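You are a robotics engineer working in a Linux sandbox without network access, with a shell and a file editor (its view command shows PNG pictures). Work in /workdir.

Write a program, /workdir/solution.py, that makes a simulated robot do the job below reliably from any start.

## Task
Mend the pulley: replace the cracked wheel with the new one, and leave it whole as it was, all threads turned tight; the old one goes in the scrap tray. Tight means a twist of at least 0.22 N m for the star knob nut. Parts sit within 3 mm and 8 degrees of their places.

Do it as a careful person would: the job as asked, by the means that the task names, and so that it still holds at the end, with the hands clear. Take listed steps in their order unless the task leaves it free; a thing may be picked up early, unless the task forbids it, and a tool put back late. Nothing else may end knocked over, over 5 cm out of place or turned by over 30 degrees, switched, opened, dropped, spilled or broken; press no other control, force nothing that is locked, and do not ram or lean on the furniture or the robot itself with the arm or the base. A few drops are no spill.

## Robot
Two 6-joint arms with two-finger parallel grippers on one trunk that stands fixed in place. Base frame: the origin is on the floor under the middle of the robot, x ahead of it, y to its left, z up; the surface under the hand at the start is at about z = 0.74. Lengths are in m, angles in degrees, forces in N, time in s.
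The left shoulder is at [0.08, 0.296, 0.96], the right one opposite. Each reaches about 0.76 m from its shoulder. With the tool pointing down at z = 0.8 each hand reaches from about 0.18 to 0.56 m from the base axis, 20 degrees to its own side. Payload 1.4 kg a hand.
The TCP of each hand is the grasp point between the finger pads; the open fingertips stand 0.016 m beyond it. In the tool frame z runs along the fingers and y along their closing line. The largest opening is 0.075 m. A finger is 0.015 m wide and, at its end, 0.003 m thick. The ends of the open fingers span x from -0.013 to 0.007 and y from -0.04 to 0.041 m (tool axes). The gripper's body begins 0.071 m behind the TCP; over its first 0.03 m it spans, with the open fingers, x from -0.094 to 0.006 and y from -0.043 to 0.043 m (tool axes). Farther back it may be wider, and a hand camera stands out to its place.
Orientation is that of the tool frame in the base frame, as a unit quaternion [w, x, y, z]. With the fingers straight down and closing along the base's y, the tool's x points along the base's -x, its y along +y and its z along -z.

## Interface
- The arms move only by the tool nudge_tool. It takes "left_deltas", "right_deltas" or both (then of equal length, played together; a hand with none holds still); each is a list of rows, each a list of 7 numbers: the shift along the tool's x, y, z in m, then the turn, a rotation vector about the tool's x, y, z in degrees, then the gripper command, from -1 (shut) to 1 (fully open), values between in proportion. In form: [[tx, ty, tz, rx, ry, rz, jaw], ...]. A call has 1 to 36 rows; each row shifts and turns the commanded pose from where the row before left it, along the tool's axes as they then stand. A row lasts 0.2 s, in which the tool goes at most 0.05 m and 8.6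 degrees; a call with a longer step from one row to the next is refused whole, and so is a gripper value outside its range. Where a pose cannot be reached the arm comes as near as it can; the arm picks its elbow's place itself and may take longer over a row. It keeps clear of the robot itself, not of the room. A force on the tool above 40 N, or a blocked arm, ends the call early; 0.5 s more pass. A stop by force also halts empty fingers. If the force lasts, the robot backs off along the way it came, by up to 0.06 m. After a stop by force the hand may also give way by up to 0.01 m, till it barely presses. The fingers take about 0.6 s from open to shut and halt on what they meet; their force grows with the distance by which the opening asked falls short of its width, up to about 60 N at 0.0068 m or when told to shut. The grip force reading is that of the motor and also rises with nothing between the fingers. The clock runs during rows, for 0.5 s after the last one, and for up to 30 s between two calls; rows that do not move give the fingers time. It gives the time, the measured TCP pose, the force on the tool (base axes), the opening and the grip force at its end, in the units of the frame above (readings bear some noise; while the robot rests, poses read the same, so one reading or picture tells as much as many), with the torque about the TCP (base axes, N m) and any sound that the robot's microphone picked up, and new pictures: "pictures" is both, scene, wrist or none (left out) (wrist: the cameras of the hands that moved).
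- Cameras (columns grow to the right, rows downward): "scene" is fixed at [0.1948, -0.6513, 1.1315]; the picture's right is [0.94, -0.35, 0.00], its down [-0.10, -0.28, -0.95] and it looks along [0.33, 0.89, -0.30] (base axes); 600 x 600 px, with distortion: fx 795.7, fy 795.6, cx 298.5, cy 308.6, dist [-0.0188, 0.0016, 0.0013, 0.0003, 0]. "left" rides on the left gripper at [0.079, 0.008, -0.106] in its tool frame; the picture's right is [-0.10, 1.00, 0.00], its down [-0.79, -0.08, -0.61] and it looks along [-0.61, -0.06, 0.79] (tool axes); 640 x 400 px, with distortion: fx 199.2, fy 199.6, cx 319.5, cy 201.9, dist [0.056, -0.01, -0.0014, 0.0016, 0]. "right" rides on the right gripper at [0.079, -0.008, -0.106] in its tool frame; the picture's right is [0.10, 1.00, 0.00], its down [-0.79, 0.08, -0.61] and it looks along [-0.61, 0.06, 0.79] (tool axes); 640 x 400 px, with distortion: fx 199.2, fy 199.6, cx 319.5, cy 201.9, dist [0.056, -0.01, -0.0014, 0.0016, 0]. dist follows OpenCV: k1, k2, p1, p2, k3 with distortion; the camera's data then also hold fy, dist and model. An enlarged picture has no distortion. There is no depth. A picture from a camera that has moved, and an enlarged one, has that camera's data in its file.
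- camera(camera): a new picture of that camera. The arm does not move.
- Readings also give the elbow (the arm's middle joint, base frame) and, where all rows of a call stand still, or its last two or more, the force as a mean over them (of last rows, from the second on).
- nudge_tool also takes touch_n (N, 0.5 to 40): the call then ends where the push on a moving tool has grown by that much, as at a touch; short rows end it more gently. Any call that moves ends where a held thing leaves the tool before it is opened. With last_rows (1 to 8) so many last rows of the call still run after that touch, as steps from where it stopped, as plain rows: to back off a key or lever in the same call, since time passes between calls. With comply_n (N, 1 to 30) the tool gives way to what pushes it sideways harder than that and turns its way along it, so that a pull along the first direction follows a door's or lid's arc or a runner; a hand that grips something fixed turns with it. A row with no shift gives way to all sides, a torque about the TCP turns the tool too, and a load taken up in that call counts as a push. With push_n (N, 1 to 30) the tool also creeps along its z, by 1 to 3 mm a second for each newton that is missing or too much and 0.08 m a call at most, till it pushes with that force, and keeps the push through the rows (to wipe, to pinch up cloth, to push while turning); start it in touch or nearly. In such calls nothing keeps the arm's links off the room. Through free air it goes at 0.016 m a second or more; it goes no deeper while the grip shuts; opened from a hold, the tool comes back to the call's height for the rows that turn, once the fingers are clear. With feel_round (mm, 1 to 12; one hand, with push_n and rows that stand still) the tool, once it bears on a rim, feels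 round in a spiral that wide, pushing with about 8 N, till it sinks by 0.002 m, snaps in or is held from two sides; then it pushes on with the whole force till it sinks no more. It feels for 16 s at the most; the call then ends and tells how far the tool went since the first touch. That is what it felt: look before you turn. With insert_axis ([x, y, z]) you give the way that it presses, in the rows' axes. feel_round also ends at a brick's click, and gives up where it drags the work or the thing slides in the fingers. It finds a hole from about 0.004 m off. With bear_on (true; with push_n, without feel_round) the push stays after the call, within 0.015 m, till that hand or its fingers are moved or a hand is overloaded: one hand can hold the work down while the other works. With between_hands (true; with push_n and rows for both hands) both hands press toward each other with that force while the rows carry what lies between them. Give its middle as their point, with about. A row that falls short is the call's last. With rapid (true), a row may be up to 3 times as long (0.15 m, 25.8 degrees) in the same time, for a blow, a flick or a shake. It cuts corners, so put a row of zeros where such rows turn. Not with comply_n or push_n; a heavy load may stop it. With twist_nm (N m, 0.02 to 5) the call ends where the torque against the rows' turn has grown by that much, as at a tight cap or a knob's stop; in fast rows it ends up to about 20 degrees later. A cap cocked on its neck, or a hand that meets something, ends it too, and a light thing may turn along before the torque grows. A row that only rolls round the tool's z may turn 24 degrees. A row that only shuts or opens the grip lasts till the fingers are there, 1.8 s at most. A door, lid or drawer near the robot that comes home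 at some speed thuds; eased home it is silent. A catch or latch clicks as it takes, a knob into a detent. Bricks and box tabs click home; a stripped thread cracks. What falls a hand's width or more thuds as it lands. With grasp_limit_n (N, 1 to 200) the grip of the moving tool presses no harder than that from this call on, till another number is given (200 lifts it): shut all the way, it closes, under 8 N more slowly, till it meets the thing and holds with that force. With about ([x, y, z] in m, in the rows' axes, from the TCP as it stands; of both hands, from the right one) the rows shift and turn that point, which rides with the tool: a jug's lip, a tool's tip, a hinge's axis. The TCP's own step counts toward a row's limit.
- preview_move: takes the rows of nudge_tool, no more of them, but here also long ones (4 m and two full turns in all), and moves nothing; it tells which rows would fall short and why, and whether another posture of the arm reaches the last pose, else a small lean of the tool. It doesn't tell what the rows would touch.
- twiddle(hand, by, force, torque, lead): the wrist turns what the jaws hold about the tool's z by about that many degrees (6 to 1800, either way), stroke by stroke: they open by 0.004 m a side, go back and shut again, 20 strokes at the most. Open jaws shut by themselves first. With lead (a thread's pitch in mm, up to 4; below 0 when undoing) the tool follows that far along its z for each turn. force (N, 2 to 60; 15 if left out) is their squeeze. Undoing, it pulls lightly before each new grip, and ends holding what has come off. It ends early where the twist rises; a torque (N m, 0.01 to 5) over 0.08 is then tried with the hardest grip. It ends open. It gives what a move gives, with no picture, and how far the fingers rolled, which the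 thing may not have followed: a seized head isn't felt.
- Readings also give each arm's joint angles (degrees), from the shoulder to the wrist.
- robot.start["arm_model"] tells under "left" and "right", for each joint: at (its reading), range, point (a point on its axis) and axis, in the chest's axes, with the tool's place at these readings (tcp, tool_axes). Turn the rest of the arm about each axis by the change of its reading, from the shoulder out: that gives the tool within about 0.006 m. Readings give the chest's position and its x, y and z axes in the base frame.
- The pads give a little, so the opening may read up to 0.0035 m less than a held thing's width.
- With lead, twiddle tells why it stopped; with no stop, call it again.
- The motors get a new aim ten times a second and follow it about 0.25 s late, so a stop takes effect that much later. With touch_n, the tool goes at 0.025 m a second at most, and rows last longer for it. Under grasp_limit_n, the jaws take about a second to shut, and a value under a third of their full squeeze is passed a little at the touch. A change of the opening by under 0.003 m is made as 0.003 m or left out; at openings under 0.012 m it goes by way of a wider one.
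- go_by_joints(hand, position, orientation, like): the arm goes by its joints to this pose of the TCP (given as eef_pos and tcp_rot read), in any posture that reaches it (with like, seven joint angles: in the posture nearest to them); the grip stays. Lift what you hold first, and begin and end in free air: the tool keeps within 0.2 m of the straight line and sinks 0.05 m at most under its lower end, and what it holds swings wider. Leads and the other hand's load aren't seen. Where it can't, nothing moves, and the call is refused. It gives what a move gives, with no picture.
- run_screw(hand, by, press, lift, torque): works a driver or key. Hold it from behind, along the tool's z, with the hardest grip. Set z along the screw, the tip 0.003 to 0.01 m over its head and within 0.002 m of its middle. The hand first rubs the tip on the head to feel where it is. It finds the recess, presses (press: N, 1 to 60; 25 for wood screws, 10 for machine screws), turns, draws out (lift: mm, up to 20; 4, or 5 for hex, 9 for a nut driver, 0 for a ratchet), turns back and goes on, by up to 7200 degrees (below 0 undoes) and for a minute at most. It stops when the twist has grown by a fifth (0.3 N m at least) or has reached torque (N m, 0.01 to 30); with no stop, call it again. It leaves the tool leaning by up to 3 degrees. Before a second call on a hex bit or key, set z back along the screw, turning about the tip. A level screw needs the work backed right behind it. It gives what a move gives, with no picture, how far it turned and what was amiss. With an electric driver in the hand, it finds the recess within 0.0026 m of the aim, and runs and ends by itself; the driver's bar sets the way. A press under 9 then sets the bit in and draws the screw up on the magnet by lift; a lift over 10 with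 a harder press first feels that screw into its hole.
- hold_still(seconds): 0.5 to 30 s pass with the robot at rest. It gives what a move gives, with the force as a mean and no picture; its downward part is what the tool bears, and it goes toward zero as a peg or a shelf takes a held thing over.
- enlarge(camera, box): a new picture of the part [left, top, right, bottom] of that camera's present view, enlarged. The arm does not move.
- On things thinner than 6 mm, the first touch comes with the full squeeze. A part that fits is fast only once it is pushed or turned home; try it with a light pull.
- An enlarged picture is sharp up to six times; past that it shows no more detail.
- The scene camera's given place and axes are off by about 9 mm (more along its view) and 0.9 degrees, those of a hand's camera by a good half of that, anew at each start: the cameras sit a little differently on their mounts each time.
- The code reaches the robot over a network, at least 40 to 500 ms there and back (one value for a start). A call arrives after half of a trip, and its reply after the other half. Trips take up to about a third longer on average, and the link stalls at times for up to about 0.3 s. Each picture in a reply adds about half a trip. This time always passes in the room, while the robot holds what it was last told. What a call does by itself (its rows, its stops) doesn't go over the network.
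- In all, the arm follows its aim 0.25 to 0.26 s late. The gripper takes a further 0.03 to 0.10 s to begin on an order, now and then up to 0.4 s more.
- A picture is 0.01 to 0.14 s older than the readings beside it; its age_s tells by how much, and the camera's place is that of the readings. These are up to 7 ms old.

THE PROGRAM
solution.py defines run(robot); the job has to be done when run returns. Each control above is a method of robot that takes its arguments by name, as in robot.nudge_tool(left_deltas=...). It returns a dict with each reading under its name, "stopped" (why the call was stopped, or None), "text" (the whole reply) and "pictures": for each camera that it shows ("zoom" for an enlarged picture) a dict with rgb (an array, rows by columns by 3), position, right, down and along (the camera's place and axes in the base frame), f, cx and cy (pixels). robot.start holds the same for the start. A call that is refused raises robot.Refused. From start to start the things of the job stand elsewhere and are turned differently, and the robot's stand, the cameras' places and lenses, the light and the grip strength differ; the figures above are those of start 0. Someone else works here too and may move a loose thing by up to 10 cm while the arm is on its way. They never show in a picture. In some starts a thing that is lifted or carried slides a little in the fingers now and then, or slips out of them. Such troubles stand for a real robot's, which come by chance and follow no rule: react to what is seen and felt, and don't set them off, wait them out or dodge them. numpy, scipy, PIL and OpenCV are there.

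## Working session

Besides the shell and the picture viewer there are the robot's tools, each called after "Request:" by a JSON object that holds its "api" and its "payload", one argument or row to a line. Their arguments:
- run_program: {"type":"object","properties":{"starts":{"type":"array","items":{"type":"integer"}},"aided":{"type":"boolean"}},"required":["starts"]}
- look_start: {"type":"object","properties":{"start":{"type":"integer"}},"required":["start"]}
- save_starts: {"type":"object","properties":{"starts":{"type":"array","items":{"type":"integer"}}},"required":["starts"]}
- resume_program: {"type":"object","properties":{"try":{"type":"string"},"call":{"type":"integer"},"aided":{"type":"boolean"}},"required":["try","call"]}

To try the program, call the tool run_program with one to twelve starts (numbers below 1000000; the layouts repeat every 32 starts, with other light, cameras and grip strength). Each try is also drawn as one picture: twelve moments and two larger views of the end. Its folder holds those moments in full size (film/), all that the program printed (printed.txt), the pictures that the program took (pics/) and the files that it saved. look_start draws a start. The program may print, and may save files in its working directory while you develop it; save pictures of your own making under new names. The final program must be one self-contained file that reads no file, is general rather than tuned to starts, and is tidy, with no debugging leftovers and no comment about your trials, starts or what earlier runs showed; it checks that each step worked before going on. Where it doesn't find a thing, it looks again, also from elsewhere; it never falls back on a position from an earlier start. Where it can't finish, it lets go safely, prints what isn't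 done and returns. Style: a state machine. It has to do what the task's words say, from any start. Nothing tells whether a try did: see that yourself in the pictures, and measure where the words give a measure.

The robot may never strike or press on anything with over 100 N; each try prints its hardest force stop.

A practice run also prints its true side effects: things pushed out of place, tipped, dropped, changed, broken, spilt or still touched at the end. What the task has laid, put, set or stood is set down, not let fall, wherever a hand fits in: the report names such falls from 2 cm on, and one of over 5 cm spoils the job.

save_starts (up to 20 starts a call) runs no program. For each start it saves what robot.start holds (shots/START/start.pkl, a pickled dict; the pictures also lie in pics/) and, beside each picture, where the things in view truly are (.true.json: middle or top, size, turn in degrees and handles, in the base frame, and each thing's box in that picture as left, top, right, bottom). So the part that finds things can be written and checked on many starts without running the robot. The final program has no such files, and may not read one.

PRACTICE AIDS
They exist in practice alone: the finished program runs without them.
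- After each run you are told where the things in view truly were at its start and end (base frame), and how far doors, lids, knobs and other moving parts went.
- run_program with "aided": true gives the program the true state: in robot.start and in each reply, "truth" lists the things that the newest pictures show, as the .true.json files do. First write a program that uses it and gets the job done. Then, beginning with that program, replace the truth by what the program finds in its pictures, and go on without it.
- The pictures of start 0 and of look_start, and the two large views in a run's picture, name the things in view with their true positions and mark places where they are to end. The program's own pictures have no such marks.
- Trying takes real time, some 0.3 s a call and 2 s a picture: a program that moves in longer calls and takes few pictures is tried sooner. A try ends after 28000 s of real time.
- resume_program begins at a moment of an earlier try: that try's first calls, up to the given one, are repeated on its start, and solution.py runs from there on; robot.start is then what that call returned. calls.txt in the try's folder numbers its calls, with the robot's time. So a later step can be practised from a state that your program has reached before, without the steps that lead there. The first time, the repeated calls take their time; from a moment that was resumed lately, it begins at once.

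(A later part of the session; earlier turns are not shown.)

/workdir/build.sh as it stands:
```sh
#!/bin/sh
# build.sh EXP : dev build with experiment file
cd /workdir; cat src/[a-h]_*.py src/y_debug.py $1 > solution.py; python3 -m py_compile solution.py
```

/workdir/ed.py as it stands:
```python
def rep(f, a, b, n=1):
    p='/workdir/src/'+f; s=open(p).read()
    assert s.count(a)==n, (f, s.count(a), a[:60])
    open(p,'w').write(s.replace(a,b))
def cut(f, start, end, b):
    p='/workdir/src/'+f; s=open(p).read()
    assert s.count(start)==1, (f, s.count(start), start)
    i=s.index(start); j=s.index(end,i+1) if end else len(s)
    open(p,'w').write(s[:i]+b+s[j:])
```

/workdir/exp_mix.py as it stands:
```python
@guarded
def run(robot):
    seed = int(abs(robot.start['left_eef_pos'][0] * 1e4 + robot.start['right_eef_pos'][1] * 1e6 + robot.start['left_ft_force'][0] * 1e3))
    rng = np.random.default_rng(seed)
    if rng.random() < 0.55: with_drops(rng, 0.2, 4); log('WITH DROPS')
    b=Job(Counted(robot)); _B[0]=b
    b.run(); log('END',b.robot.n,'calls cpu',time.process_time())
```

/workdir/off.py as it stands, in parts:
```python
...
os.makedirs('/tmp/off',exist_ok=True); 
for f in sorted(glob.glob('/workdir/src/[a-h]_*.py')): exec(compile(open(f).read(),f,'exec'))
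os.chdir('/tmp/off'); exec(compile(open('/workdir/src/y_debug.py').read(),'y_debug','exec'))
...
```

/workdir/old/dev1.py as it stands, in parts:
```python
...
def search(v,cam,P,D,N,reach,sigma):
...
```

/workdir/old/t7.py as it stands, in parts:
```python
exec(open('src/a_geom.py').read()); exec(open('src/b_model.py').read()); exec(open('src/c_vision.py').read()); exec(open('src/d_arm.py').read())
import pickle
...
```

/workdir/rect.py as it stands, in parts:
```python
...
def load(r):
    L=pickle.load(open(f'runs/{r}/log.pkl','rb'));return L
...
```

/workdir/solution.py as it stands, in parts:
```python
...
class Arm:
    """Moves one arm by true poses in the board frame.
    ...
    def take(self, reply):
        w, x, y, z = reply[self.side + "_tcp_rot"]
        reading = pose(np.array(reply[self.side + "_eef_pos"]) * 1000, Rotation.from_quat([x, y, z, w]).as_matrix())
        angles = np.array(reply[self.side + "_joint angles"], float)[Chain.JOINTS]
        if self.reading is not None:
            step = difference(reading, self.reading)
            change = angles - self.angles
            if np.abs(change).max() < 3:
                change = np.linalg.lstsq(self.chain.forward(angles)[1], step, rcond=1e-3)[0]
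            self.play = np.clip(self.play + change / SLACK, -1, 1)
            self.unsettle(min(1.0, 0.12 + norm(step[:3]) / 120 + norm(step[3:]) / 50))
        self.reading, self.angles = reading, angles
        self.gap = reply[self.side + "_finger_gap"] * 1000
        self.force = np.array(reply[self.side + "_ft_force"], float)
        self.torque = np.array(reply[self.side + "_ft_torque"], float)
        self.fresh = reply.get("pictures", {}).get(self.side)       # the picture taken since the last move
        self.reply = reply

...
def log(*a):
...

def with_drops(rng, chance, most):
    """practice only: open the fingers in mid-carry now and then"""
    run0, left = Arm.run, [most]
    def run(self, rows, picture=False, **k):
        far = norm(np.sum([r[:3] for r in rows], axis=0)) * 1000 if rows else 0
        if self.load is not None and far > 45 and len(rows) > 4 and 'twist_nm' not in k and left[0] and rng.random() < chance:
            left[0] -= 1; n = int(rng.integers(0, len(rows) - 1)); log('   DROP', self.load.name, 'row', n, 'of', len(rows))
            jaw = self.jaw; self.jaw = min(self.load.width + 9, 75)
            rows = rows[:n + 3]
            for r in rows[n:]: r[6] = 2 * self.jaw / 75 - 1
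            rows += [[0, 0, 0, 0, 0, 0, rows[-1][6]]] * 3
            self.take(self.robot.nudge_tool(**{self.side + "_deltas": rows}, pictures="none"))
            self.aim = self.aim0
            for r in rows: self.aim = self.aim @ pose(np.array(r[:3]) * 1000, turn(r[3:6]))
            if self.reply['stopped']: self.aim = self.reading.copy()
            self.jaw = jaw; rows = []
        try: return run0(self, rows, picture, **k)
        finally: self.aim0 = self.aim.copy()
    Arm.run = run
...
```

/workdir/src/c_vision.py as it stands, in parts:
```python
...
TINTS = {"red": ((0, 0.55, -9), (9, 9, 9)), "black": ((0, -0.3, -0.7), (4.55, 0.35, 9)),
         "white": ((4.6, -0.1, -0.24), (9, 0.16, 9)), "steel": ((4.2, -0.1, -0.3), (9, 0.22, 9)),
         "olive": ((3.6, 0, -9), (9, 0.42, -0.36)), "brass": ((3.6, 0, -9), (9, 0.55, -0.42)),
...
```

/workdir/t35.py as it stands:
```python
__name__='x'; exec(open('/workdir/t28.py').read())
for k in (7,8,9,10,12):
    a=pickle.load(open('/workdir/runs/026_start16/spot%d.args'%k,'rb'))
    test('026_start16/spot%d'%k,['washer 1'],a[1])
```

```bash
cd /workdir && cat t28.py | head -30; python3 t35.py 2>&1 | cut -c1-170 | tail -32; cat > /tmp/e.py <<'EOF'
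exec(open('/workdir/ed.py').read())
rep('c_vision.py','''"steel": ((4.2, -0.1, -0.3), (9, 0.22, 9))''','''"steel": ((3.9, -0.1, -0.34), (9, 0.32, 9))''')
EOF
python3 /tmp/e.py; echo ----; python3 t35.py 2>&1 | cut -c1-170 | tail -32; grep -n -e STATE -e TROUBLE runs/029_start1/log.txt | head -12;  grep -n -e STATE -e TROUBLE runs/029_start5/log.txt | head -14
```

```text
exec(open('/workdir/off.py').read())
import time
log=print if len(sys.argv)>1 else (lambda *a: None)
def test(path,names,around=None,fallen=True,reach=130):
    b=load_state(None,'/workdir/runs/'+path+'.pkl')
    for n in names:
        th=[t for t in b.things if t.name==n][0];was=th.lost;th.lost=True
        t=time.time();fs=b.spot(th,th.place if around is None else around,reach,0.31,fallen)
        print(path,n,'%.1fs'%(time.time()-t),'was',None if th.pose is None else np.round(th.place));th.lost=was
        for f in fs[:6]: print('    %.2f %.2f %d'%(f.support,f.grade,f.count),np.round(f.pose[:3,3]),'lean %.0f'%lean_of(f.pose))
if __name__=='__main__':
    test('023_start18/st007_STRIP',['cover','knob 1','washer 1'],(20,90))
    test('025_start0/spot1',['scrap tray','new wheel'],(10,-220),False,150)
    test('025_start0/spot3',['cracked wheel'])
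    for k in (6,7,8,9):
        a=pickle.load(open('/workdir/runs/025_start0/spot%d.args'%k,'rb'));print(a[1])
        test('025_start0/spot%d'%k,['knob 1','spacer 1'],a[1])
026_start16/spot7 washer 1 2.9s was [-39. 100.  52.]
026_start16/spot8 washer 1 2.8s was [-39. 100.  52.]
    0.52 0.32 124 [-3. 89.  9.] lean 41
    0.48 0.31 194 [-18.  63.  47.] lean 1
026_start16/spot9 washer 1 2.9s was [-39. 100.  52.]
    0.53 0.36 194 [-19.  63.  46.] lean 3
026_start16/spot10 washer 1 2.8s was [-39. 100.  52.]
026_start16/spot12 washer 1 2.3s was [-39. 100.  52.]
----
026_start16/spot7 washer 1 3.1s was [-39. 100.  52.]
026_start16/spot8 washer 1 3.0s was [-39. 100.  52.]
    0.48 0.39 194 [-18.  63.  47.] lean 1
    0.58 0.36 120 [ 1. 93.  4.] lean 18
026_start16/spot9 washer 1 3.2s was [-39. 100.  52.]
    0.53 0.36 194 [-19.  63.  46.] lean 3
026_start16/spot10 washer 1 2.8s was [-39. 100.  52.]
026_start16/spot12 washer 1 2.3s was [-39. 100.  52.]
3:STATE st001_SURVEY.pkl call 0 t 0 cpu 0
19:STATE spot1.pkl call 21 t 50 cpu 4
23:STATE spot2.pkl call 21 t 50 cpu 7
28:STATE st002_KNOBS_OFF.pkl call 21 t 50 cpu 9
130:STATE st003_STRIP.pkl call 188 t 482 cpu 16
167:!!TROUBLE STRIP the cover slipped out of the fingers
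168:STATE st004_trouble.pkl call 249 t 591 cpu 20
180:STATE st006_RECOVER.pkl call 249 t 591 cpu 20
182:STATE spot3.pkl call 258 t 607 cpu 20
192:STATE spot4.pkl call 260 t 633 cpu 42
203:STATE spot5.pkl call 262 t 661 cpu 64
222:!!TROUBLE RECOVER the knob 1 slipped out of the fingers
3:STATE st001_SURVEY.pkl call 0 t 0 cpu 0
12:STATE spot1.pkl call 21 t 45 cpu 2
16:STATE spot2.pkl call 21 t 45 cpu 5
21:STATE st002_KNOBS_OFF.pkl call 21 t 45 cpu 7
125:STATE st003_STRIP.pkl call 210 t 508 cpu 14
178:!!TROUBLE STRIP the spacer 1 slipped out of the fingers
179:STATE st004_trouble.pkl call 308 t 678 cpu 19
191:STATE st006_RECOVER.pkl call 308 t 678 cpu 19
192:STATE spot3.pkl call 313 t 687 cpu 19
196:STATE spot4.pkl call 315 t 693 cpu 22
207:STATE st007_STRIP.pkl call 322 t 723 cpu 24
209:STATE st008_SCRAP.pkl call 322 t 723 cpu 24
219:!!TROUBLE SCRAP the cracked wheel slipped out of the fingers
220:STATE st009_trouble.pkl call 334 t 745 cpu 26
```

```bash
cd /workdir && python3 - <<'EOF'
s=open('exp_mix.py').read()
s=s.replace("def with_drops(rng, chance, most):","def with_drops(rng, chances, most):")
s=s.replace("run0, left = Arm.run, [most]","run0, left = Arm.run, list(most)")
s=s.replace("""        if self.load is not None and far > 45 and len(rows) > 4 and 'twist_nm' not in k and left[0] and rng.random() < chance:
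            left[0] -= 1;""","""        kind = int(self.load is not None and self.load.name == 'cover')
        if self.load is not None and far > 45 and len(rows) > 4 and 'twist_nm' not in k and left[kind] and rng.random() < chances[kind]:
            left[kind] -= 1;""")
s=s.replace("if rng.random() < 0.55: with_drops(rng, 0.2, 4); log('WITH DROPS')","with_drops(rng, (0.1, 0.6), (3, 3)); log('WITH DROPS')")
open('exp_gym.py','w').write(s)
EOF
cat > final.py <<'EOF'
"""build the clean solution.py"""
import glob,re,ast
text=''.join(open(f).read() for f in sorted(glob.glob('/workdir/src/[a-h]_*.py')))
out=[l for l in text.splitlines(True) if not re.search(r'(^|:)\s*log\(', l) and 'self.reply = reply' not in l]
text=''.join(out); ast.parse(text)
assert not re.search(r'(?<![\w.])(tru|log)\(', re.sub(r'#.*','',text))
open('/workdir/solution.py','w').write(text); print(len(out),'lines, longest',max(map(len,out))-1)
EOF
python3 final.py; ./build.sh exp_gym.py
```

```text
2146 lines, longest 126
```

Request:
{"api": "run_program", "payload": {
  "starts": [1,5,25,21,4,7,8,13,14,15,17,22],
  "aided": true
}}

```text
start 1: the program ran to its end; ended at 288 s after 117 calls; force stops 0; side effects: pb knob is still touched; picture: runs/030_start1/film.png
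truly, at the start (base frame, m): small black wheel middle [0.555, 0.134, 0.768], turned -90.0 degrees; new wheel middle [0.535, 0.005, 0.759], turned -90.0 degrees; pulley block cover middle [0.555, 0.17, 0.793], turned -90.0 degrees; thick washer middle [0.555, 0.206, 0.798], turned -90.0 degrees; thick washer middle [0.555, 0.134, 0.798], turned -90.0 degrees; star knob nut middle [0.555, 0.206, 0.81], turned -90.0 degrees; star knob nut middle [0.555, 0.134, 0.81], turned -90.0 degrees; cracked wheel middle [0.555, 0.206, 0.768], turned -90.0 degrees; scrap top [0.565, -0.12, 0.753], turned -90.0 degrees; scrap tray middle [0.565, -0.12, 0.761], turned -90.0 degrees; pulley block base middle [0.555, 0.17, 0.778], turned -90.0 degrees; pulley project board middle [0.6, 0.17, 0.749], turned -90.0 degrees
truly, at the end (base frame, m): small black wheel middle [0.555, 0.134, 0.768], turned -89.0 degrees; new wheel middle [0.535, 0.005, 0.759], turned -90.0 degrees; pulley block cover middle [0.555, 0.17, 0.793], turned -89.0 degrees; thick washer middle [0.555, 0.206, 0.798], turned -89.0 degrees; thick washer middle [0.555, 0.134, 0.798], turned -89.0 degrees; star knob nut middle [0.556, 0.207, 0.834], turned 31.0 degrees; star knob nut middle [0.555, 0.134, 0.81], turned -89.0 degrees; cracked wheel middle [0.555, 0.206, 0.768], turned -89.0 degrees; scrap top [0.565, -0.12, 0.753], turned -90.0 degrees; pulley block base middle [0.555, 0.17, 0.778], turned -89.0 degrees; pulley project board middle [0.6, 0.17, 0.749], turned -90.0 degrees; pulley block leaflet middle [0.875, 0.174, 0.873], turned -90.0 degrees; scrap tray middle [0.565, -0.12, 0.761], turned -90.0 degrees
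EXC TypeError("'<' not supported between instances of 'float' and 'tuple'")

start 5: the program ran to its end; ended at 256 s after 102 calls; force stops 0; side effects: pb knob is still touched; picture: runs/030_start5/film.png
truly, at the start (base frame, m): small black wheel middle [0.505, 0.084, 0.768], turned -90.0 degrees; new wheel middle [0.475, -0.032, 0.759], turned 178.0 degrees; pulley block cover middle [0.505, 0.12, 0.793], turned -90.0 degrees; thick washer middle [0.505, 0.156, 0.798], turned -90.0 degrees; thick washer middle [0.505, 0.084, 0.798], turned -90.0 degrees; star knob nut middle [0.505, 0.156, 0.81], turned -90.0 degrees; star knob nut middle [0.505, 0.084, 0.81], turned -90.0 degrees; cracked wheel middle [0.505, 0.156, 0.768], turned -90.0 degrees; scrap top [0.515, -0.17, 0.753], turned -90.0 degrees; pulley block base middle [0.505, 0.12, 0.778], turned -90.0 degrees; pulley project board middle [0.55, 0.12, 0.749], turned -90.0 degrees; scrap tray middle [0.515, -0.17, 0.761], turned -90.0 degrees
truly, at the end (base frame, m): small black wheel middle [0.505, 0.084, 0.768], turned -89.0 degrees; new wheel middle [0.475, -0.032, 0.759], turned 178.0 degrees; pulley block cover middle [0.505, 0.12, 0.793], turned -89.0 degrees; thick washer middle [0.504, 0.156, 0.798], turned -89.0 degrees; thick washer middle [0.505, 0.084, 0.798], turned -89.0 degrees; star knob nut middle [0.504, 0.156, 0.828], turned 24.0 degrees; star knob nut middle [0.505, 0.084, 0.81], turned -89.0 degrees; cracked wheel middle [0.504, 0.156, 0.768], turned -89.0 degrees; scrap top [0.515, -0.17, 0.753], turned -90.0 degrees; pulley block base middle [0.505, 0.12, 0.778], turned -89.0 degrees; pulley project board middle [0.55, 0.12, 0.749], turned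 -90.0 degrees; pulley block leaflet middle [0.828, 0.148, 0.873], turned -90.0 degrees; scrap tray middle [0.515, -0.17, 0.761], turned -90.0 degrees
EXC TypeError("'<' not supported between instances of 'float' and 'tuple'")

start 25: the program ran to its end; ended at 244 s after 99 calls; force stops 0; side effects: pb knob is still touched; picture: runs/030_start25/film.png
truly, at the start (base frame, m): small black wheel middle [0.505, 0.184, 0.768], turned -90.0 degrees; new wheel middle [0.493, 0.084, 0.759], turned 85.0 degrees; pulley block cover middle [0.505, 0.22, 0.793], turned -90.0 degrees; brass spacer middle [0.505, 0.256, 0.784], turned -90.0 degrees; thick washer middle [0.505, 0.256, 0.798], turned -90.0 degrees; brass spacer middle [0.505, 0.184, 0.784], turned -90.0 degrees; thick washer middle [0.505, 0.184, 0.798], turned -90.0 degrees; star knob nut middle [0.505, 0.256, 0.81], turned -90.0 degrees; star knob nut middle [0.505, 0.184, 0.81], turned -90.0 degrees; cracked wheel middle [0.505, 0.256, 0.768], turned -90.0 degrees; scrap top [0.515, -0.07, 0.753], turned -90.0 degrees; pulley block base middle [0.505, 0.22, 0.778], turned -90.0 degrees; pulley project board middle [0.55, 0.22, 0.749], turned -90.0 degrees; scrap tray middle [0.515, -0.07, 0.761], turned -90.0 degrees
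truly, at the end (base frame, m): small black wheel middle [0.505, 0.185, 0.768], turned -90.0 degrees; new wheel middle [0.493, 0.084, 0.759], turned 85.0 degrees; pulley block cover middle [0.505, 0.221, 0.793], turned -90.0 degrees; brass spacer middle [0.504, 0.256, 0.784], turned -90.0 degrees; thick washer middle [0.504, 0.256, 0.798], turned -89.0 degrees; brass spacer middle [0.504, 0.185, 0.784], turned -90.0 degrees; thick washer middle [0.505, 0.185, 0.798], turned -90.0 degrees; star knob nut middle [0.501, 0.257, 0.83], turned 15.0 degrees; star knob nut middle [0.505, 0.185, 0.81], turned -90.0 degrees; cracked wheel middle [0.504, 0.256, 0.768], turned -90.0 degrees; pulley block base middle [0.505, 0.221, 0.778], turned -90.0 degrees; pulley project board middle [0.55, 0.22, 0.749], turned -90.0 degrees; scrap tray middle [0.515, -0.07, 0.761], turned -90.0 degrees; pulley block leaflet middle [0.841, 0.193, 0.873], turned -91.0 degrees
EXC TypeError("'<' not supported between instances of 'float' and 'tuple'")

start 21: the program ran to its end; ended at 251 s after 101 calls; force stops 0; side effects: pb knob is still touched; picture: runs/030_start21/film.png
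truly, at the start (base frame, m): small black wheel middle [0.555, 0.134, 0.768], turned -90.0 degrees; new wheel middle [0.537, 0.041, 0.759], turned -26.0 degrees; pulley block cover middle [0.555, 0.17, 0.793], turned -90.0 degrees; thick washer middle [0.555, 0.206, 0.798], turned -90.0 degrees; thick washer middle [0.555, 0.134, 0.798], turned -90.0 degrees; star knob nut middle [0.555, 0.206, 0.81], turned -90.0 degrees; star knob nut middle [0.555, 0.134, 0.81], turned -90.0 degrees; cracked wheel middle [0.555, 0.206, 0.768], turned -90.0 degrees; scrap top [0.565, -0.12, 0.753], turned -90.0 degrees; pulley block base middle [0.555, 0.17, 0.778], turned -90.0 degrees; scrap tray middle [0.565, -0.12, 0.761], turned -90.0 degrees; pulley project board middle [0.6, 0.17, 0.749], turned -90.0 degrees
truly, at the end (base frame, m): small black wheel middle [0.555, 0.134, 0.768], turned -89.0 degrees; new wheel middle [0.537, 0.041, 0.759], turned -26.0 degrees; pulley block cover middle [0.555, 0.17, 0.793], turned -89.0 degrees; thick washer middle [0.555, 0.206, 0.798], turned -89.0 degrees; thick washer middle [0.555, 0.134, 0.798], turned -89.0 degrees; star knob nut middle [0.552, 0.206, 0.828], turned -89.0 degrees; star knob nut middle [0.555, 0.134, 0.81], turned -89.0 degrees; cracked wheel middle [0.555, 0.206, 0.768], turned -89.0 degrees; scrap top [0.565, -0.12, 0.753], turned -90.0 degrees; pulley block base middle [0.555, 0.17, 0.778], turned -89.0 degrees; pulley project board middle [0.6, 0.17, 0.749], turned -90.0 degrees; scrap tray middle [0.565, -0.12, 0.761], turned -90.0 degrees; pulley block leaflet middle [0.889, 0.142, 0.873], turned -88.0 degrees
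EXC TypeError("'<' not supported between instances of 'float' and 'tuple'")

start 4: the program ran to its end; ended at 238 s after 93 calls; force stops 0; side effects: pb knob is still touched; picture: runs/030_start4/film.png
truly, at the start (base frame, m): small black wheel middle [0.505, 0.084, 0.768], turned -90.0 degrees; new wheel middle [0.485, -0.045, 0.759], turned -90.0 degrees; pulley block cover middle [0.505, 0.12, 0.793], turned -90.0 degrees; thick washer middle [0.505, 0.156, 0.798], turned -90.0 degrees; thick washer middle [0.505, 0.084, 0.798], turned -90.0 degrees; star knob nut middle [0.505, 0.156, 0.81], turned -90.0 degrees; star knob nut middle [0.505, 0.084, 0.81], turned -90.0 degrees; cracked wheel middle [0.505, 0.156, 0.768], turned -90.0 degrees; scrap top [0.515, -0.17, 0.753], turned -90.0 degrees; pulley block base middle [0.505, 0.12, 0.778], turned -90.0 degrees; pulley project board middle [0.55, 0.12, 0.749], turned -90.0 degrees; scrap tray middle [0.515, -0.17, 0.761], turned -90.0 degrees
truly, at the end (base frame, m): small black wheel middle [0.505, 0.084, 0.768], turned -89.0 degrees; new wheel middle [0.485, -0.045, 0.759], turned -90.0 degrees; pulley block cover middle [0.505, 0.12, 0.793], turned -89.0 degrees; thick washer middle [0.505, 0.156, 0.798], turned -89.0 degrees; thick washer middle [0.505, 0.084, 0.798], turned -89.0 degrees; star knob nut middle [0.502, 0.157, 0.828], turned 25.0 degrees; star knob nut middle [0.505, 0.084, 0.81], turned -89.0 degrees; cracked wheel middle [0.505, 0.156, 0.768], turned -89.0 degrees; scrap top [0.515, -0.17, 0.753], turned -90.0 degrees; pulley block base middle [0.505, 0.12, 0.778], turned -89.0 degrees; pulley project board middle [0.55, 0.12, 0.749], turned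 -90.0 degrees; pulley block leaflet middle [0.823, 0.137, 0.873], turned -90.0 degrees; scrap tray middle [0.515, -0.17, 0.761], turned -90.0 degrees
EXC TypeError("'<' not supported between instances of 'float' and 'tuple'")

start 7: the program ran to its end; ended at 248 s after 102 calls; force stops 0; side effects: pb knob is still touched; picture: runs/030_start7/film.png
truly, at the start (base frame, m): small black wheel middle [0.505, 0.084, 0.768], turned -90.0 degrees; new wheel middle [0.485, -0.045, 0.759], turned -90.0 degrees; pulley block cover middle [0.505, 0.12, 0.793], turned -90.0 degrees; thick washer middle [0.505, 0.156, 0.798], turned -90.0 degrees; thick washer middle [0.505, 0.084, 0.798], turned -90.0 degrees; star knob nut middle [0.505, 0.156, 0.81], turned -90.0 degrees; star knob nut middle [0.505, 0.084, 0.81], turned -90.0 degrees; cracked wheel middle [0.505, 0.156, 0.768], turned -90.0 degrees; scrap top [0.515, -0.17, 0.753], turned -90.0 degrees; pulley block base middle [0.505, 0.12, 0.778], turned -90.0 degrees; scrap tray middle [0.515, -0.17, 0.761], turned -90.0 degrees; pulley project board middle [0.55, 0.12, 0.749], turned -90.0 degrees
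truly, at the end (base frame, m): small black wheel middle [0.505, 0.084, 0.768], turned -89.0 degrees; new wheel middle [0.485, -0.045, 0.759], turned -90.0 degrees; pulley block cover middle [0.505, 0.12, 0.793], turned -89.0 degrees; thick washer middle [0.505, 0.156, 0.798], turned -89.0 degrees; thick washer middle [0.505, 0.084, 0.798], turned -89.0 degrees; star knob nut middle [0.504, 0.157, 0.837], turned 24.0 degrees; star knob nut middle [0.505, 0.084, 0.81], turned -89.0 degrees; cracked wheel middle [0.505, 0.156, 0.768], turned -89.0 degrees; scrap top [0.515, -0.17, 0.753], turned -90.0 degrees; pulley block base middle [0.505, 0.12, 0.778], turned -89.0 degrees; pulley project board middle [0.55, 0.12, 0.749], turned -90.0 degrees; pulley block leaflet middle [0.839, 0.147, 0.873], turned -88.0 degrees; scrap tray middle [0.515, -0.17, 0.761], turned -90.0 degrees
EXC TypeError("'<' not supported between instances of 'float' and 'tuple'")

start 8: the program ran to its end; ended at 246 s after 99 calls; force stops 0; side effects: pb knob is still touched; picture: runs/030_start8/film.png
truly, at the start (base frame, m): small black wheel middle [0.505, 0.084, 0.768], turned -90.0 degrees; new wheel middle [0.476, -0.06, 0.759], turned 143.0 degrees; pulley block cover middle [0.505, 0.12, 0.793], turned -90.0 degrees; thick washer middle [0.505, 0.156, 0.798], turned -90.0 degrees; thick washer middle [0.505, 0.084, 0.798], turned -90.0 degrees; star knob nut middle [0.505, 0.156, 0.81], turned -90.0 degrees; star knob nut middle [0.505, 0.084, 0.81], turned -90.0 degrees; cracked wheel middle [0.505, 0.156, 0.768], turned -90.0 degrees; scrap top [0.515, -0.17, 0.753], turned -90.0 degrees; pulley block base middle [0.505, 0.12, 0.778], turned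 -90.0 degrees; scrap tray middle [0.515, -0.17, 0.761], turned -90.0 degrees; pulley project board middle [0.55, 0.12, 0.749], turned -90.0 degrees
truly, at the end (base frame, m): small black wheel middle [0.505, 0.084, 0.768], turned -89.0 degrees; new wheel middle [0.476, -0.06, 0.759], turned 143.0 degrees; pulley block cover middle [0.505, 0.12, 0.793], turned -89.0 degrees; thick washer middle [0.505, 0.156, 0.798], turned -89.0 degrees; thick washer middle [0.505, 0.084, 0.798], turned -89.0 degrees; star knob nut middle [0.504, 0.157, 0.828], turned 25.0 degrees; star knob nut middle [0.505, 0.084, 0.81], turned -89.0 degrees; cracked wheel middle [0.505, 0.156, 0.768], turned -89.0 degrees; pulley block base middle [0.505, 0.12, 0.778], turned -89.0 degrees; pulley project board middle [0.55, 0.12, 0.749], turned -90.0 degrees; pulley block leaflet middle [0.835, 0.136, 0.873], turned -93.0 degrees; scrap tray middle [0.515, -0.17, 0.761], turned -90.0 degrees
EXC TypeError("'<' not supported between instances of 'float' and 'tuple'")

start 13: the program ran to its end; ended at 232 s after 92 calls; force stops 0; side effects: pb knob is still touched; picture: runs/030_start13/film.png
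truly, at the start (base frame, m): small black wheel middle [0.505, 0.084, 0.768], turned -90.0 degrees; new wheel middle [0.494, -0.061, 0.759], turned 61.0 degrees; pulley block cover middle [0.505, 0.12, 0.793], turned -90.0 degrees; thick washer middle [0.505, 0.156, 0.798], turned -90.0 degrees; brass spacer middle [0.505, 0.084, 0.784], turned -90.0 degrees; thick washer middle [0.505, 0.084, 0.798], turned -90.0 degrees; star knob nut middle [0.505, 0.156, 0.81], turned -90.0 degrees; star knob nut middle [0.505, 0.084, 0.81], turned -90.0 degrees; cracked wheel middle [0.505, 0.156, 0.768], turned -90.0 degrees; scrap top [0.515, -0.17, 0.753], turned -90.0 degrees; scrap tray middle [0.515, -0.17, 0.761], turned -90.0 degrees; pulley block base middle [0.505, 0.12, 0.778], turned -90.0 degrees; pulley project board middle [0.55, 0.12, 0.749], turned -90.0 degrees
truly, at the end (base frame, m): small black wheel middle [0.505, 0.084, 0.768], turned -89.0 degrees; new wheel middle [0.494, -0.061, 0.759], turned 61.0 degrees; pulley block cover middle [0.505, 0.12, 0.793], turned -89.0 degrees; thick washer middle [0.505, 0.156, 0.798], turned -89.0 degrees; thick washer middle [0.505, 0.084, 0.798], turned -89.0 degrees; star knob nut middle [0.504, 0.157, 0.828], turned 25.0 degrees; star knob nut middle [0.505, 0.084, 0.81], turned -89.0 degrees; cracked wheel middle [0.505, 0.156, 0.768], turned -89.0 degrees; scrap top [0.515, -0.17, 0.753], turned -90.0 degrees; pulley block base middle [0.505, 0.12, 0.778], turned -89.0 degrees; pulley project board middle [0.55, 0.12, 0.749], turned -90.0 degrees; pulley block leaflet middle [0.828, 0.111, 0.873], turned -89.0 degrees; scrap tray middle [0.515, -0.17, 0.761], turned -90.0 degrees
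EXC TypeError("'<' not supported between instances of 'float' and 'tuple'")

start 14: the program ran to its end; ended at 244 s after 100 calls; force stops 0; side effects: pb knob is still touched; picture: runs/030_start14/film.png
truly, at the start (base frame, m): small black wheel middle [0.505, 0.084, 0.768], turned -90.0 degrees; new wheel middle [0.471, -0.006, 0.759], turned -57.0 degrees; pulley block cover middle [0.505, 0.12, 0.793], turned -90.0 degrees; thick washer middle [0.505, 0.156, 0.798], turned -90.0 degrees; thick washer middle [0.505, 0.084, 0.798], turned -90.0 degrees; star knob nut middle [0.505, 0.156, 0.81], turned -90.0 degrees; star knob nut middle [0.505, 0.084, 0.81], turned -90.0 degrees; cracked wheel middle [0.505, 0.156, 0.768], turned -90.0 degrees; scrap top [0.515, -0.17, 0.753], turned -90.0 degrees; scrap tray middle [0.515, -0.17, 0.761], turned -90.0 degrees; pulley block base middle [0.505, 0.12, 0.778], turned -90.0 degrees; pulley project board middle [0.55, 0.12, 0.749], turned -90.0 degrees
truly, at the end (base frame, m): small black wheel middle [0.505, 0.084, 0.768], turned -89.0 degrees; new wheel middle [0.471, -0.006, 0.759], turned -57.0 degrees; pulley block cover middle [0.505, 0.12, 0.793], turned -89.0 degrees; thick washer middle [0.505, 0.156, 0.798], turned -89.0 degrees; thick washer middle [0.505, 0.084, 0.798], turned -89.0 degrees; star knob nut middle [0.502, 0.157, 0.829], turned 24.0 degrees; star knob nut middle [0.505, 0.084, 0.81], turned -89.0 degrees; cracked wheel middle [0.505, 0.156, 0.768], turned -89.0 degrees; scrap top [0.515, -0.17, 0.753], turned -90.0 degrees; pulley block base middle [0.505, 0.12, 0.778], turned -89.0 degrees; pulley project board middle [0.55, 0.12, 0.749], turned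 -90.0 degrees; scrap tray middle [0.515, -0.17, 0.761], turned -90.0 degrees; pulley block leaflet middle [0.838, 0.072, 0.873], turned -90.0 degrees
EXC TypeError("'<' not supported between instances of 'float' and 'tuple'")

start 15: the program ran to its end; ended at 307 s after 115 calls; force stops 0; side effects: pb knob is still touched; picture: runs/030_start15/film.png
truly, at the start (base frame, m): small black wheel middle [0.505, 0.084, 0.768], turned -90.0 degrees; new wheel middle [0.485, -0.045, 0.759], turned -90.0 degrees; pulley block cover middle [0.505, 0.12, 0.793], turned -90.0 degrees; thick washer middle [0.505, 0.156, 0.798], turned -90.0 degrees; thick washer middle [0.505, 0.084, 0.798], turned -90.0 degrees; star knob nut middle [0.505, 0.156, 0.81], turned -90.0 degrees; star knob nut middle [0.505, 0.084, 0.81], turned -90.0 degrees; cracked wheel middle [0.505, 0.156, 0.768], turned -90.0 degrees; scrap top [0.515, -0.17, 0.753], turned -90.0 degrees; pulley block base middle [0.505, 0.12, 0.778], turned -90.0 degrees; pulley project board middle [0.55, 0.12, 0.749], turned -90.0 degrees; scrap tray middle [0.515, -0.17, 0.761], turned -90.0 degrees
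truly, at the end (base frame, m): small black wheel middle [0.505, 0.084, 0.768], turned -89.0 degrees; new wheel middle [0.485, -0.045, 0.759], turned -90.0 degrees; pulley block cover middle [0.505, 0.12, 0.793], turned -90.0 degrees; thick washer middle [0.506, 0.156, 0.798], turned -89.0 degrees; thick washer middle [0.505, 0.084, 0.798], turned -90.0 degrees; star knob nut middle [0.507, 0.156, 0.838], turned 25.0 degrees; star knob nut middle [0.505, 0.084, 0.81], turned -89.0 degrees; cracked wheel middle [0.505, 0.156, 0.768], turned -89.0 degrees; scrap top [0.515, -0.17, 0.753], turned -90.0 degrees; pulley block base middle [0.505, 0.12, 0.778], turned -90.0 degrees; pulley project board middle [0.55, 0.12, 0.749], turned -90.0 degrees; pulley block leaflet middle [0.831, 0.154, 0.873], turned -88.0 degrees; scrap tray middle [0.515, -0.17, 0.761], turned -90.0 degrees
EXC TypeError("'<' not supported between instances of 'float' and 'tuple'")

start 17: the program ran to its end; ended at 253 s after 110 calls; force stops 0; side effects: pb knob is still touched; picture: runs/030_start17/film.png
truly, at the start (base frame, m): small black wheel middle [0.505, 0.034, 0.768], turned -90.0 degrees; new wheel middle [0.485, -0.095, 0.759], turned -90.0 degrees; pulley block cover middle [0.505, 0.07, 0.793], turned -90.0 degrees; thick washer middle [0.505, 0.106, 0.798], turned -90.0 degrees; thick washer middle [0.505, 0.034, 0.798], turned -90.0 degrees; star knob nut middle [0.505, 0.106, 0.81], turned -90.0 degrees; star knob nut middle [0.505, 0.034, 0.81], turned -90.0 degrees; cracked wheel middle [0.505, 0.106, 0.768], turned -90.0 degrees; scrap top [0.515, -0.22, 0.753], turned -90.0 degrees; pulley block base middle [0.505, 0.07, 0.778], turned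 -90.0 degrees; pulley project board middle [0.55, 0.07, 0.749], turned -90.0 degrees; scrap tray middle [0.515, -0.22, 0.761], turned -90.0 degrees
truly, at the end (base frame, m): small black wheel middle [0.505, 0.035, 0.768], turned -89.0 degrees; new wheel middle [0.485, -0.095, 0.759], turned -90.0 degrees; pulley block cover middle [0.505, 0.07, 0.793], turned -89.0 degrees; thick washer middle [0.505, 0.106, 0.798], turned -89.0 degrees; thick washer middle [0.505, 0.034, 0.798], turned -89.0 degrees; star knob nut middle [0.504, 0.108, 0.829], turned 22.0 degrees; star knob nut middle [0.505, 0.034, 0.81], turned -89.0 degrees; cracked wheel middle [0.505, 0.106, 0.768], turned -89.0 degrees; scrap top [0.515, -0.22, 0.753], turned -90.0 degrees; pulley block base middle [0.505, 0.07, 0.778], turned -89.0 degrees; pulley project board middle [0.55, 0.07, 0.749], turned -90.0 degrees; pulley block leaflet middle [0.826, 0.049, 0.873], turned -90.0 degrees; scrap tray middle [0.515, -0.22, 0.761], turned -90.0 degrees
EXC TypeError("'<' not supported between instances of 'float' and 'tuple'")

start 22: the program ran to its end; ended at 280 s after 105 calls; force stops 0; side effects: pb knob is still touched; picture: runs/030_start22/film.png
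truly, at the start (base frame, m): small black wheel middle [0.505, 0.134, 0.768], turned -90.0 degrees; new wheel middle [0.48, 0.035, 0.759], turned -8.0 degrees; pulley block cover middle [0.505, 0.17, 0.793], turned -90.0 degrees; thick washer middle [0.505, 0.206, 0.798], turned -90.0 degrees; brass spacer middle [0.505, 0.134, 0.784], turned -90.0 degrees; thick washer middle [0.505, 0.134, 0.798], turned -90.0 degrees; star knob nut middle [0.505, 0.206, 0.81], turned -90.0 degrees; star knob nut middle [0.505, 0.134, 0.81], turned -90.0 degrees; cracked wheel middle [0.505, 0.206, 0.768], turned -90.0 degrees; scrap top [0.515, -0.12, 0.753], turned -90.0 degrees; pulley block base middle [0.505, 0.17, 0.778], turned -90.0 degrees; pulley project board middle [0.55, 0.17, 0.749], turned -90.0 degrees; scrap tray middle [0.515, -0.12, 0.761], turned -90.0 degrees
truly, at the end (base frame, m): small black wheel middle [0.505, 0.134, 0.768], turned -90.0 degrees; pulley block cover middle [0.505, 0.17, 0.793], turned -90.0 degrees; thick washer middle [0.505, 0.206, 0.798], turned -89.0 degrees; thick washer middle [0.505, 0.134, 0.798], turned -90.0 degrees; star knob nut middle [0.502, 0.206, 0.831], turned 30.0 degrees; star knob nut middle [0.505, 0.134, 0.81], turned -90.0 degrees; cracked wheel middle [0.505, 0.206, 0.768], turned -89.0 degrees; scrap top [0.515, -0.12, 0.753], turned -90.0 degrees; pulley block base middle [0.505, 0.17, 0.778], turned -90.0 degrees; pulley project board middle [0.55, 0.17, 0.749], turned -90.0 degrees; pulley block leaflet middle [0.843, 0.184, 0.873], turned -89.0 degrees; scrap tray middle [0.515, -0.12, 0.761], turned -90.0 degrees
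EXC TypeError("'<' not supported between instances of 'float' and 'tuple'")
```

```bash
cd /workdir && tail -22 runs/030_start1/log.txt | cut -c1-200; cat exp_gym.py
```

```text
    state = getattr(self, state.name.lower())()
  File "solution.py", line 2056, in knobs_off
    self.set_down(self.left, self.free_spot(knob, PARTS_ROW, [self.left]))
    ~~~~~~~~~~~~~^^^^^^^^^^^^^^^^^^^^^^^^^^^^^^^^^^^^^^^^^^^^^^^^^^^^^^^^^
  File "solution.py", line 1420, in set_down
    self.lay_down(arm, goal, self.best_way(arm, thing, goal, tilt_of(arm.tool))[1])
    ~~~~~~~~~~~~~^^^^^^^^^^^^^^^^^^^^^^^^^^^^^^^^^^^^^^^^^^^^^^^^^^^^^^^^^^^^^^^^^^
  File "solution.py", line 1408, in lay_down
    self.glide(arm, hover)
    ~~~~~~~~~~^^^^^^^^^^^^
  File "solution.py", line 1219, in glide
    if arm.travel(path[1:] + [shifted(goal, (0, 0, needs[-1] - goal[2, 3]))], stride=20, picture=picture):
       ~~~~~~~~~~^^^^^^^^^^^^^^^^^^^^^^^^^^^^^^^^^^^^^^^^^^^^^^^^^^^^^^^^^^^^^^^^^^^^^^^^^^^^^^^^^^^^^^^^
  File "solution.py", line 856, in travel
    return self.run([row for aim in aims for row in self.rows_to(aim, stride, swing)], **options)
           ~~~~~~~~^^^^^^^^^^^^^^^^^^^^^^^^^^^^^^^^^^^^^^^^^^^^^^^^^^^^^^^^^^^^^^^^^^^^^^^^^^^^^^
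  File "solution.py", line 2308, in run
    if self.load is not None and far > 45 and len(rows) > 4 and 'twist_nm' not in k and left[0] and rng.random() < chance:
                                                                                                    ^^^^^^^^^^^^^^^^^^^^^
TypeError: '<' not supported between instances of 'float' and 'tuple'

STATE exc.pkl call 117 t 287 cpu 10
@guarded
def run(robot):
    seed = int(abs(robot.start['left_eef_pos'][0] * 1e4 + robot.start['right_eef_pos'][1] * 1e6 + robot.start['left_ft_force'][0] * 1e3))
    rng = np.random.default_rng(seed)
    with_drops(rng, (0.1, 0.6), (3, 3)); log('WITH DROPS')
    b=Job(Counted(robot)); _B[0]=b
    b.run(); log('END',b.robot.n,'calls cpu',time.process_time())
```

```bash
cd /workdir && cat > /tmp/e.py <<'EOF'
exec(open('/workdir/ed.py').read())
rep('y_debug.py',"def with_drops(rng, chance, most):","def with_drops(rng, chances, most):")
rep('y_debug.py',"run0, left = Arm.run, [most]","run0, left = Arm.run, list(most)")
rep('y_debug.py',"""        if self.load is not None and far > 45 and len(rows) > 4 and 'twist_nm' not in k and left[0] and rng.random() < chance:
            left[0] -= 1;""","""        kind = int(self.load is not None and self.load.name == 'cover')
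        if self.load is not None and far > 45 and len(rows) > 4 and 'twist_nm' not in k and left[kind] and rng.random() < chances[kind]:
            left[kind] -= 1;""")
EOF
python3 /tmp/e.py; sed -i 's/with_drops(rng, 0.2, 4)/with_drops(rng, (0.2, 0.2), (3, 1))/' exp_mix.py; ./build.sh exp_gym.py; grep -n "chance\|left\[" solution.py | cut -c1-200; rm -rf runs/030_*/pics; df -h /workdir | tail -1
```

```text
870:        """A step toward a pose. Small misses are partly chance, so they are not made up in full."""
2303:def with_drops(rng, chances, most):
2309:        if self.load is not None and far > 45 and len(rows) > 4 and 'twist_nm' not in k and left[kind] and rng.random() < chances[kind]:
2310:            left[kind] -= 1; n = int(rng.integers(0, len(rows) - 1)); log('   DROP', self.load.name, 'row', n, 'of', len(rows))
/dev/vda        252G  4.8G   77G   6% /
```

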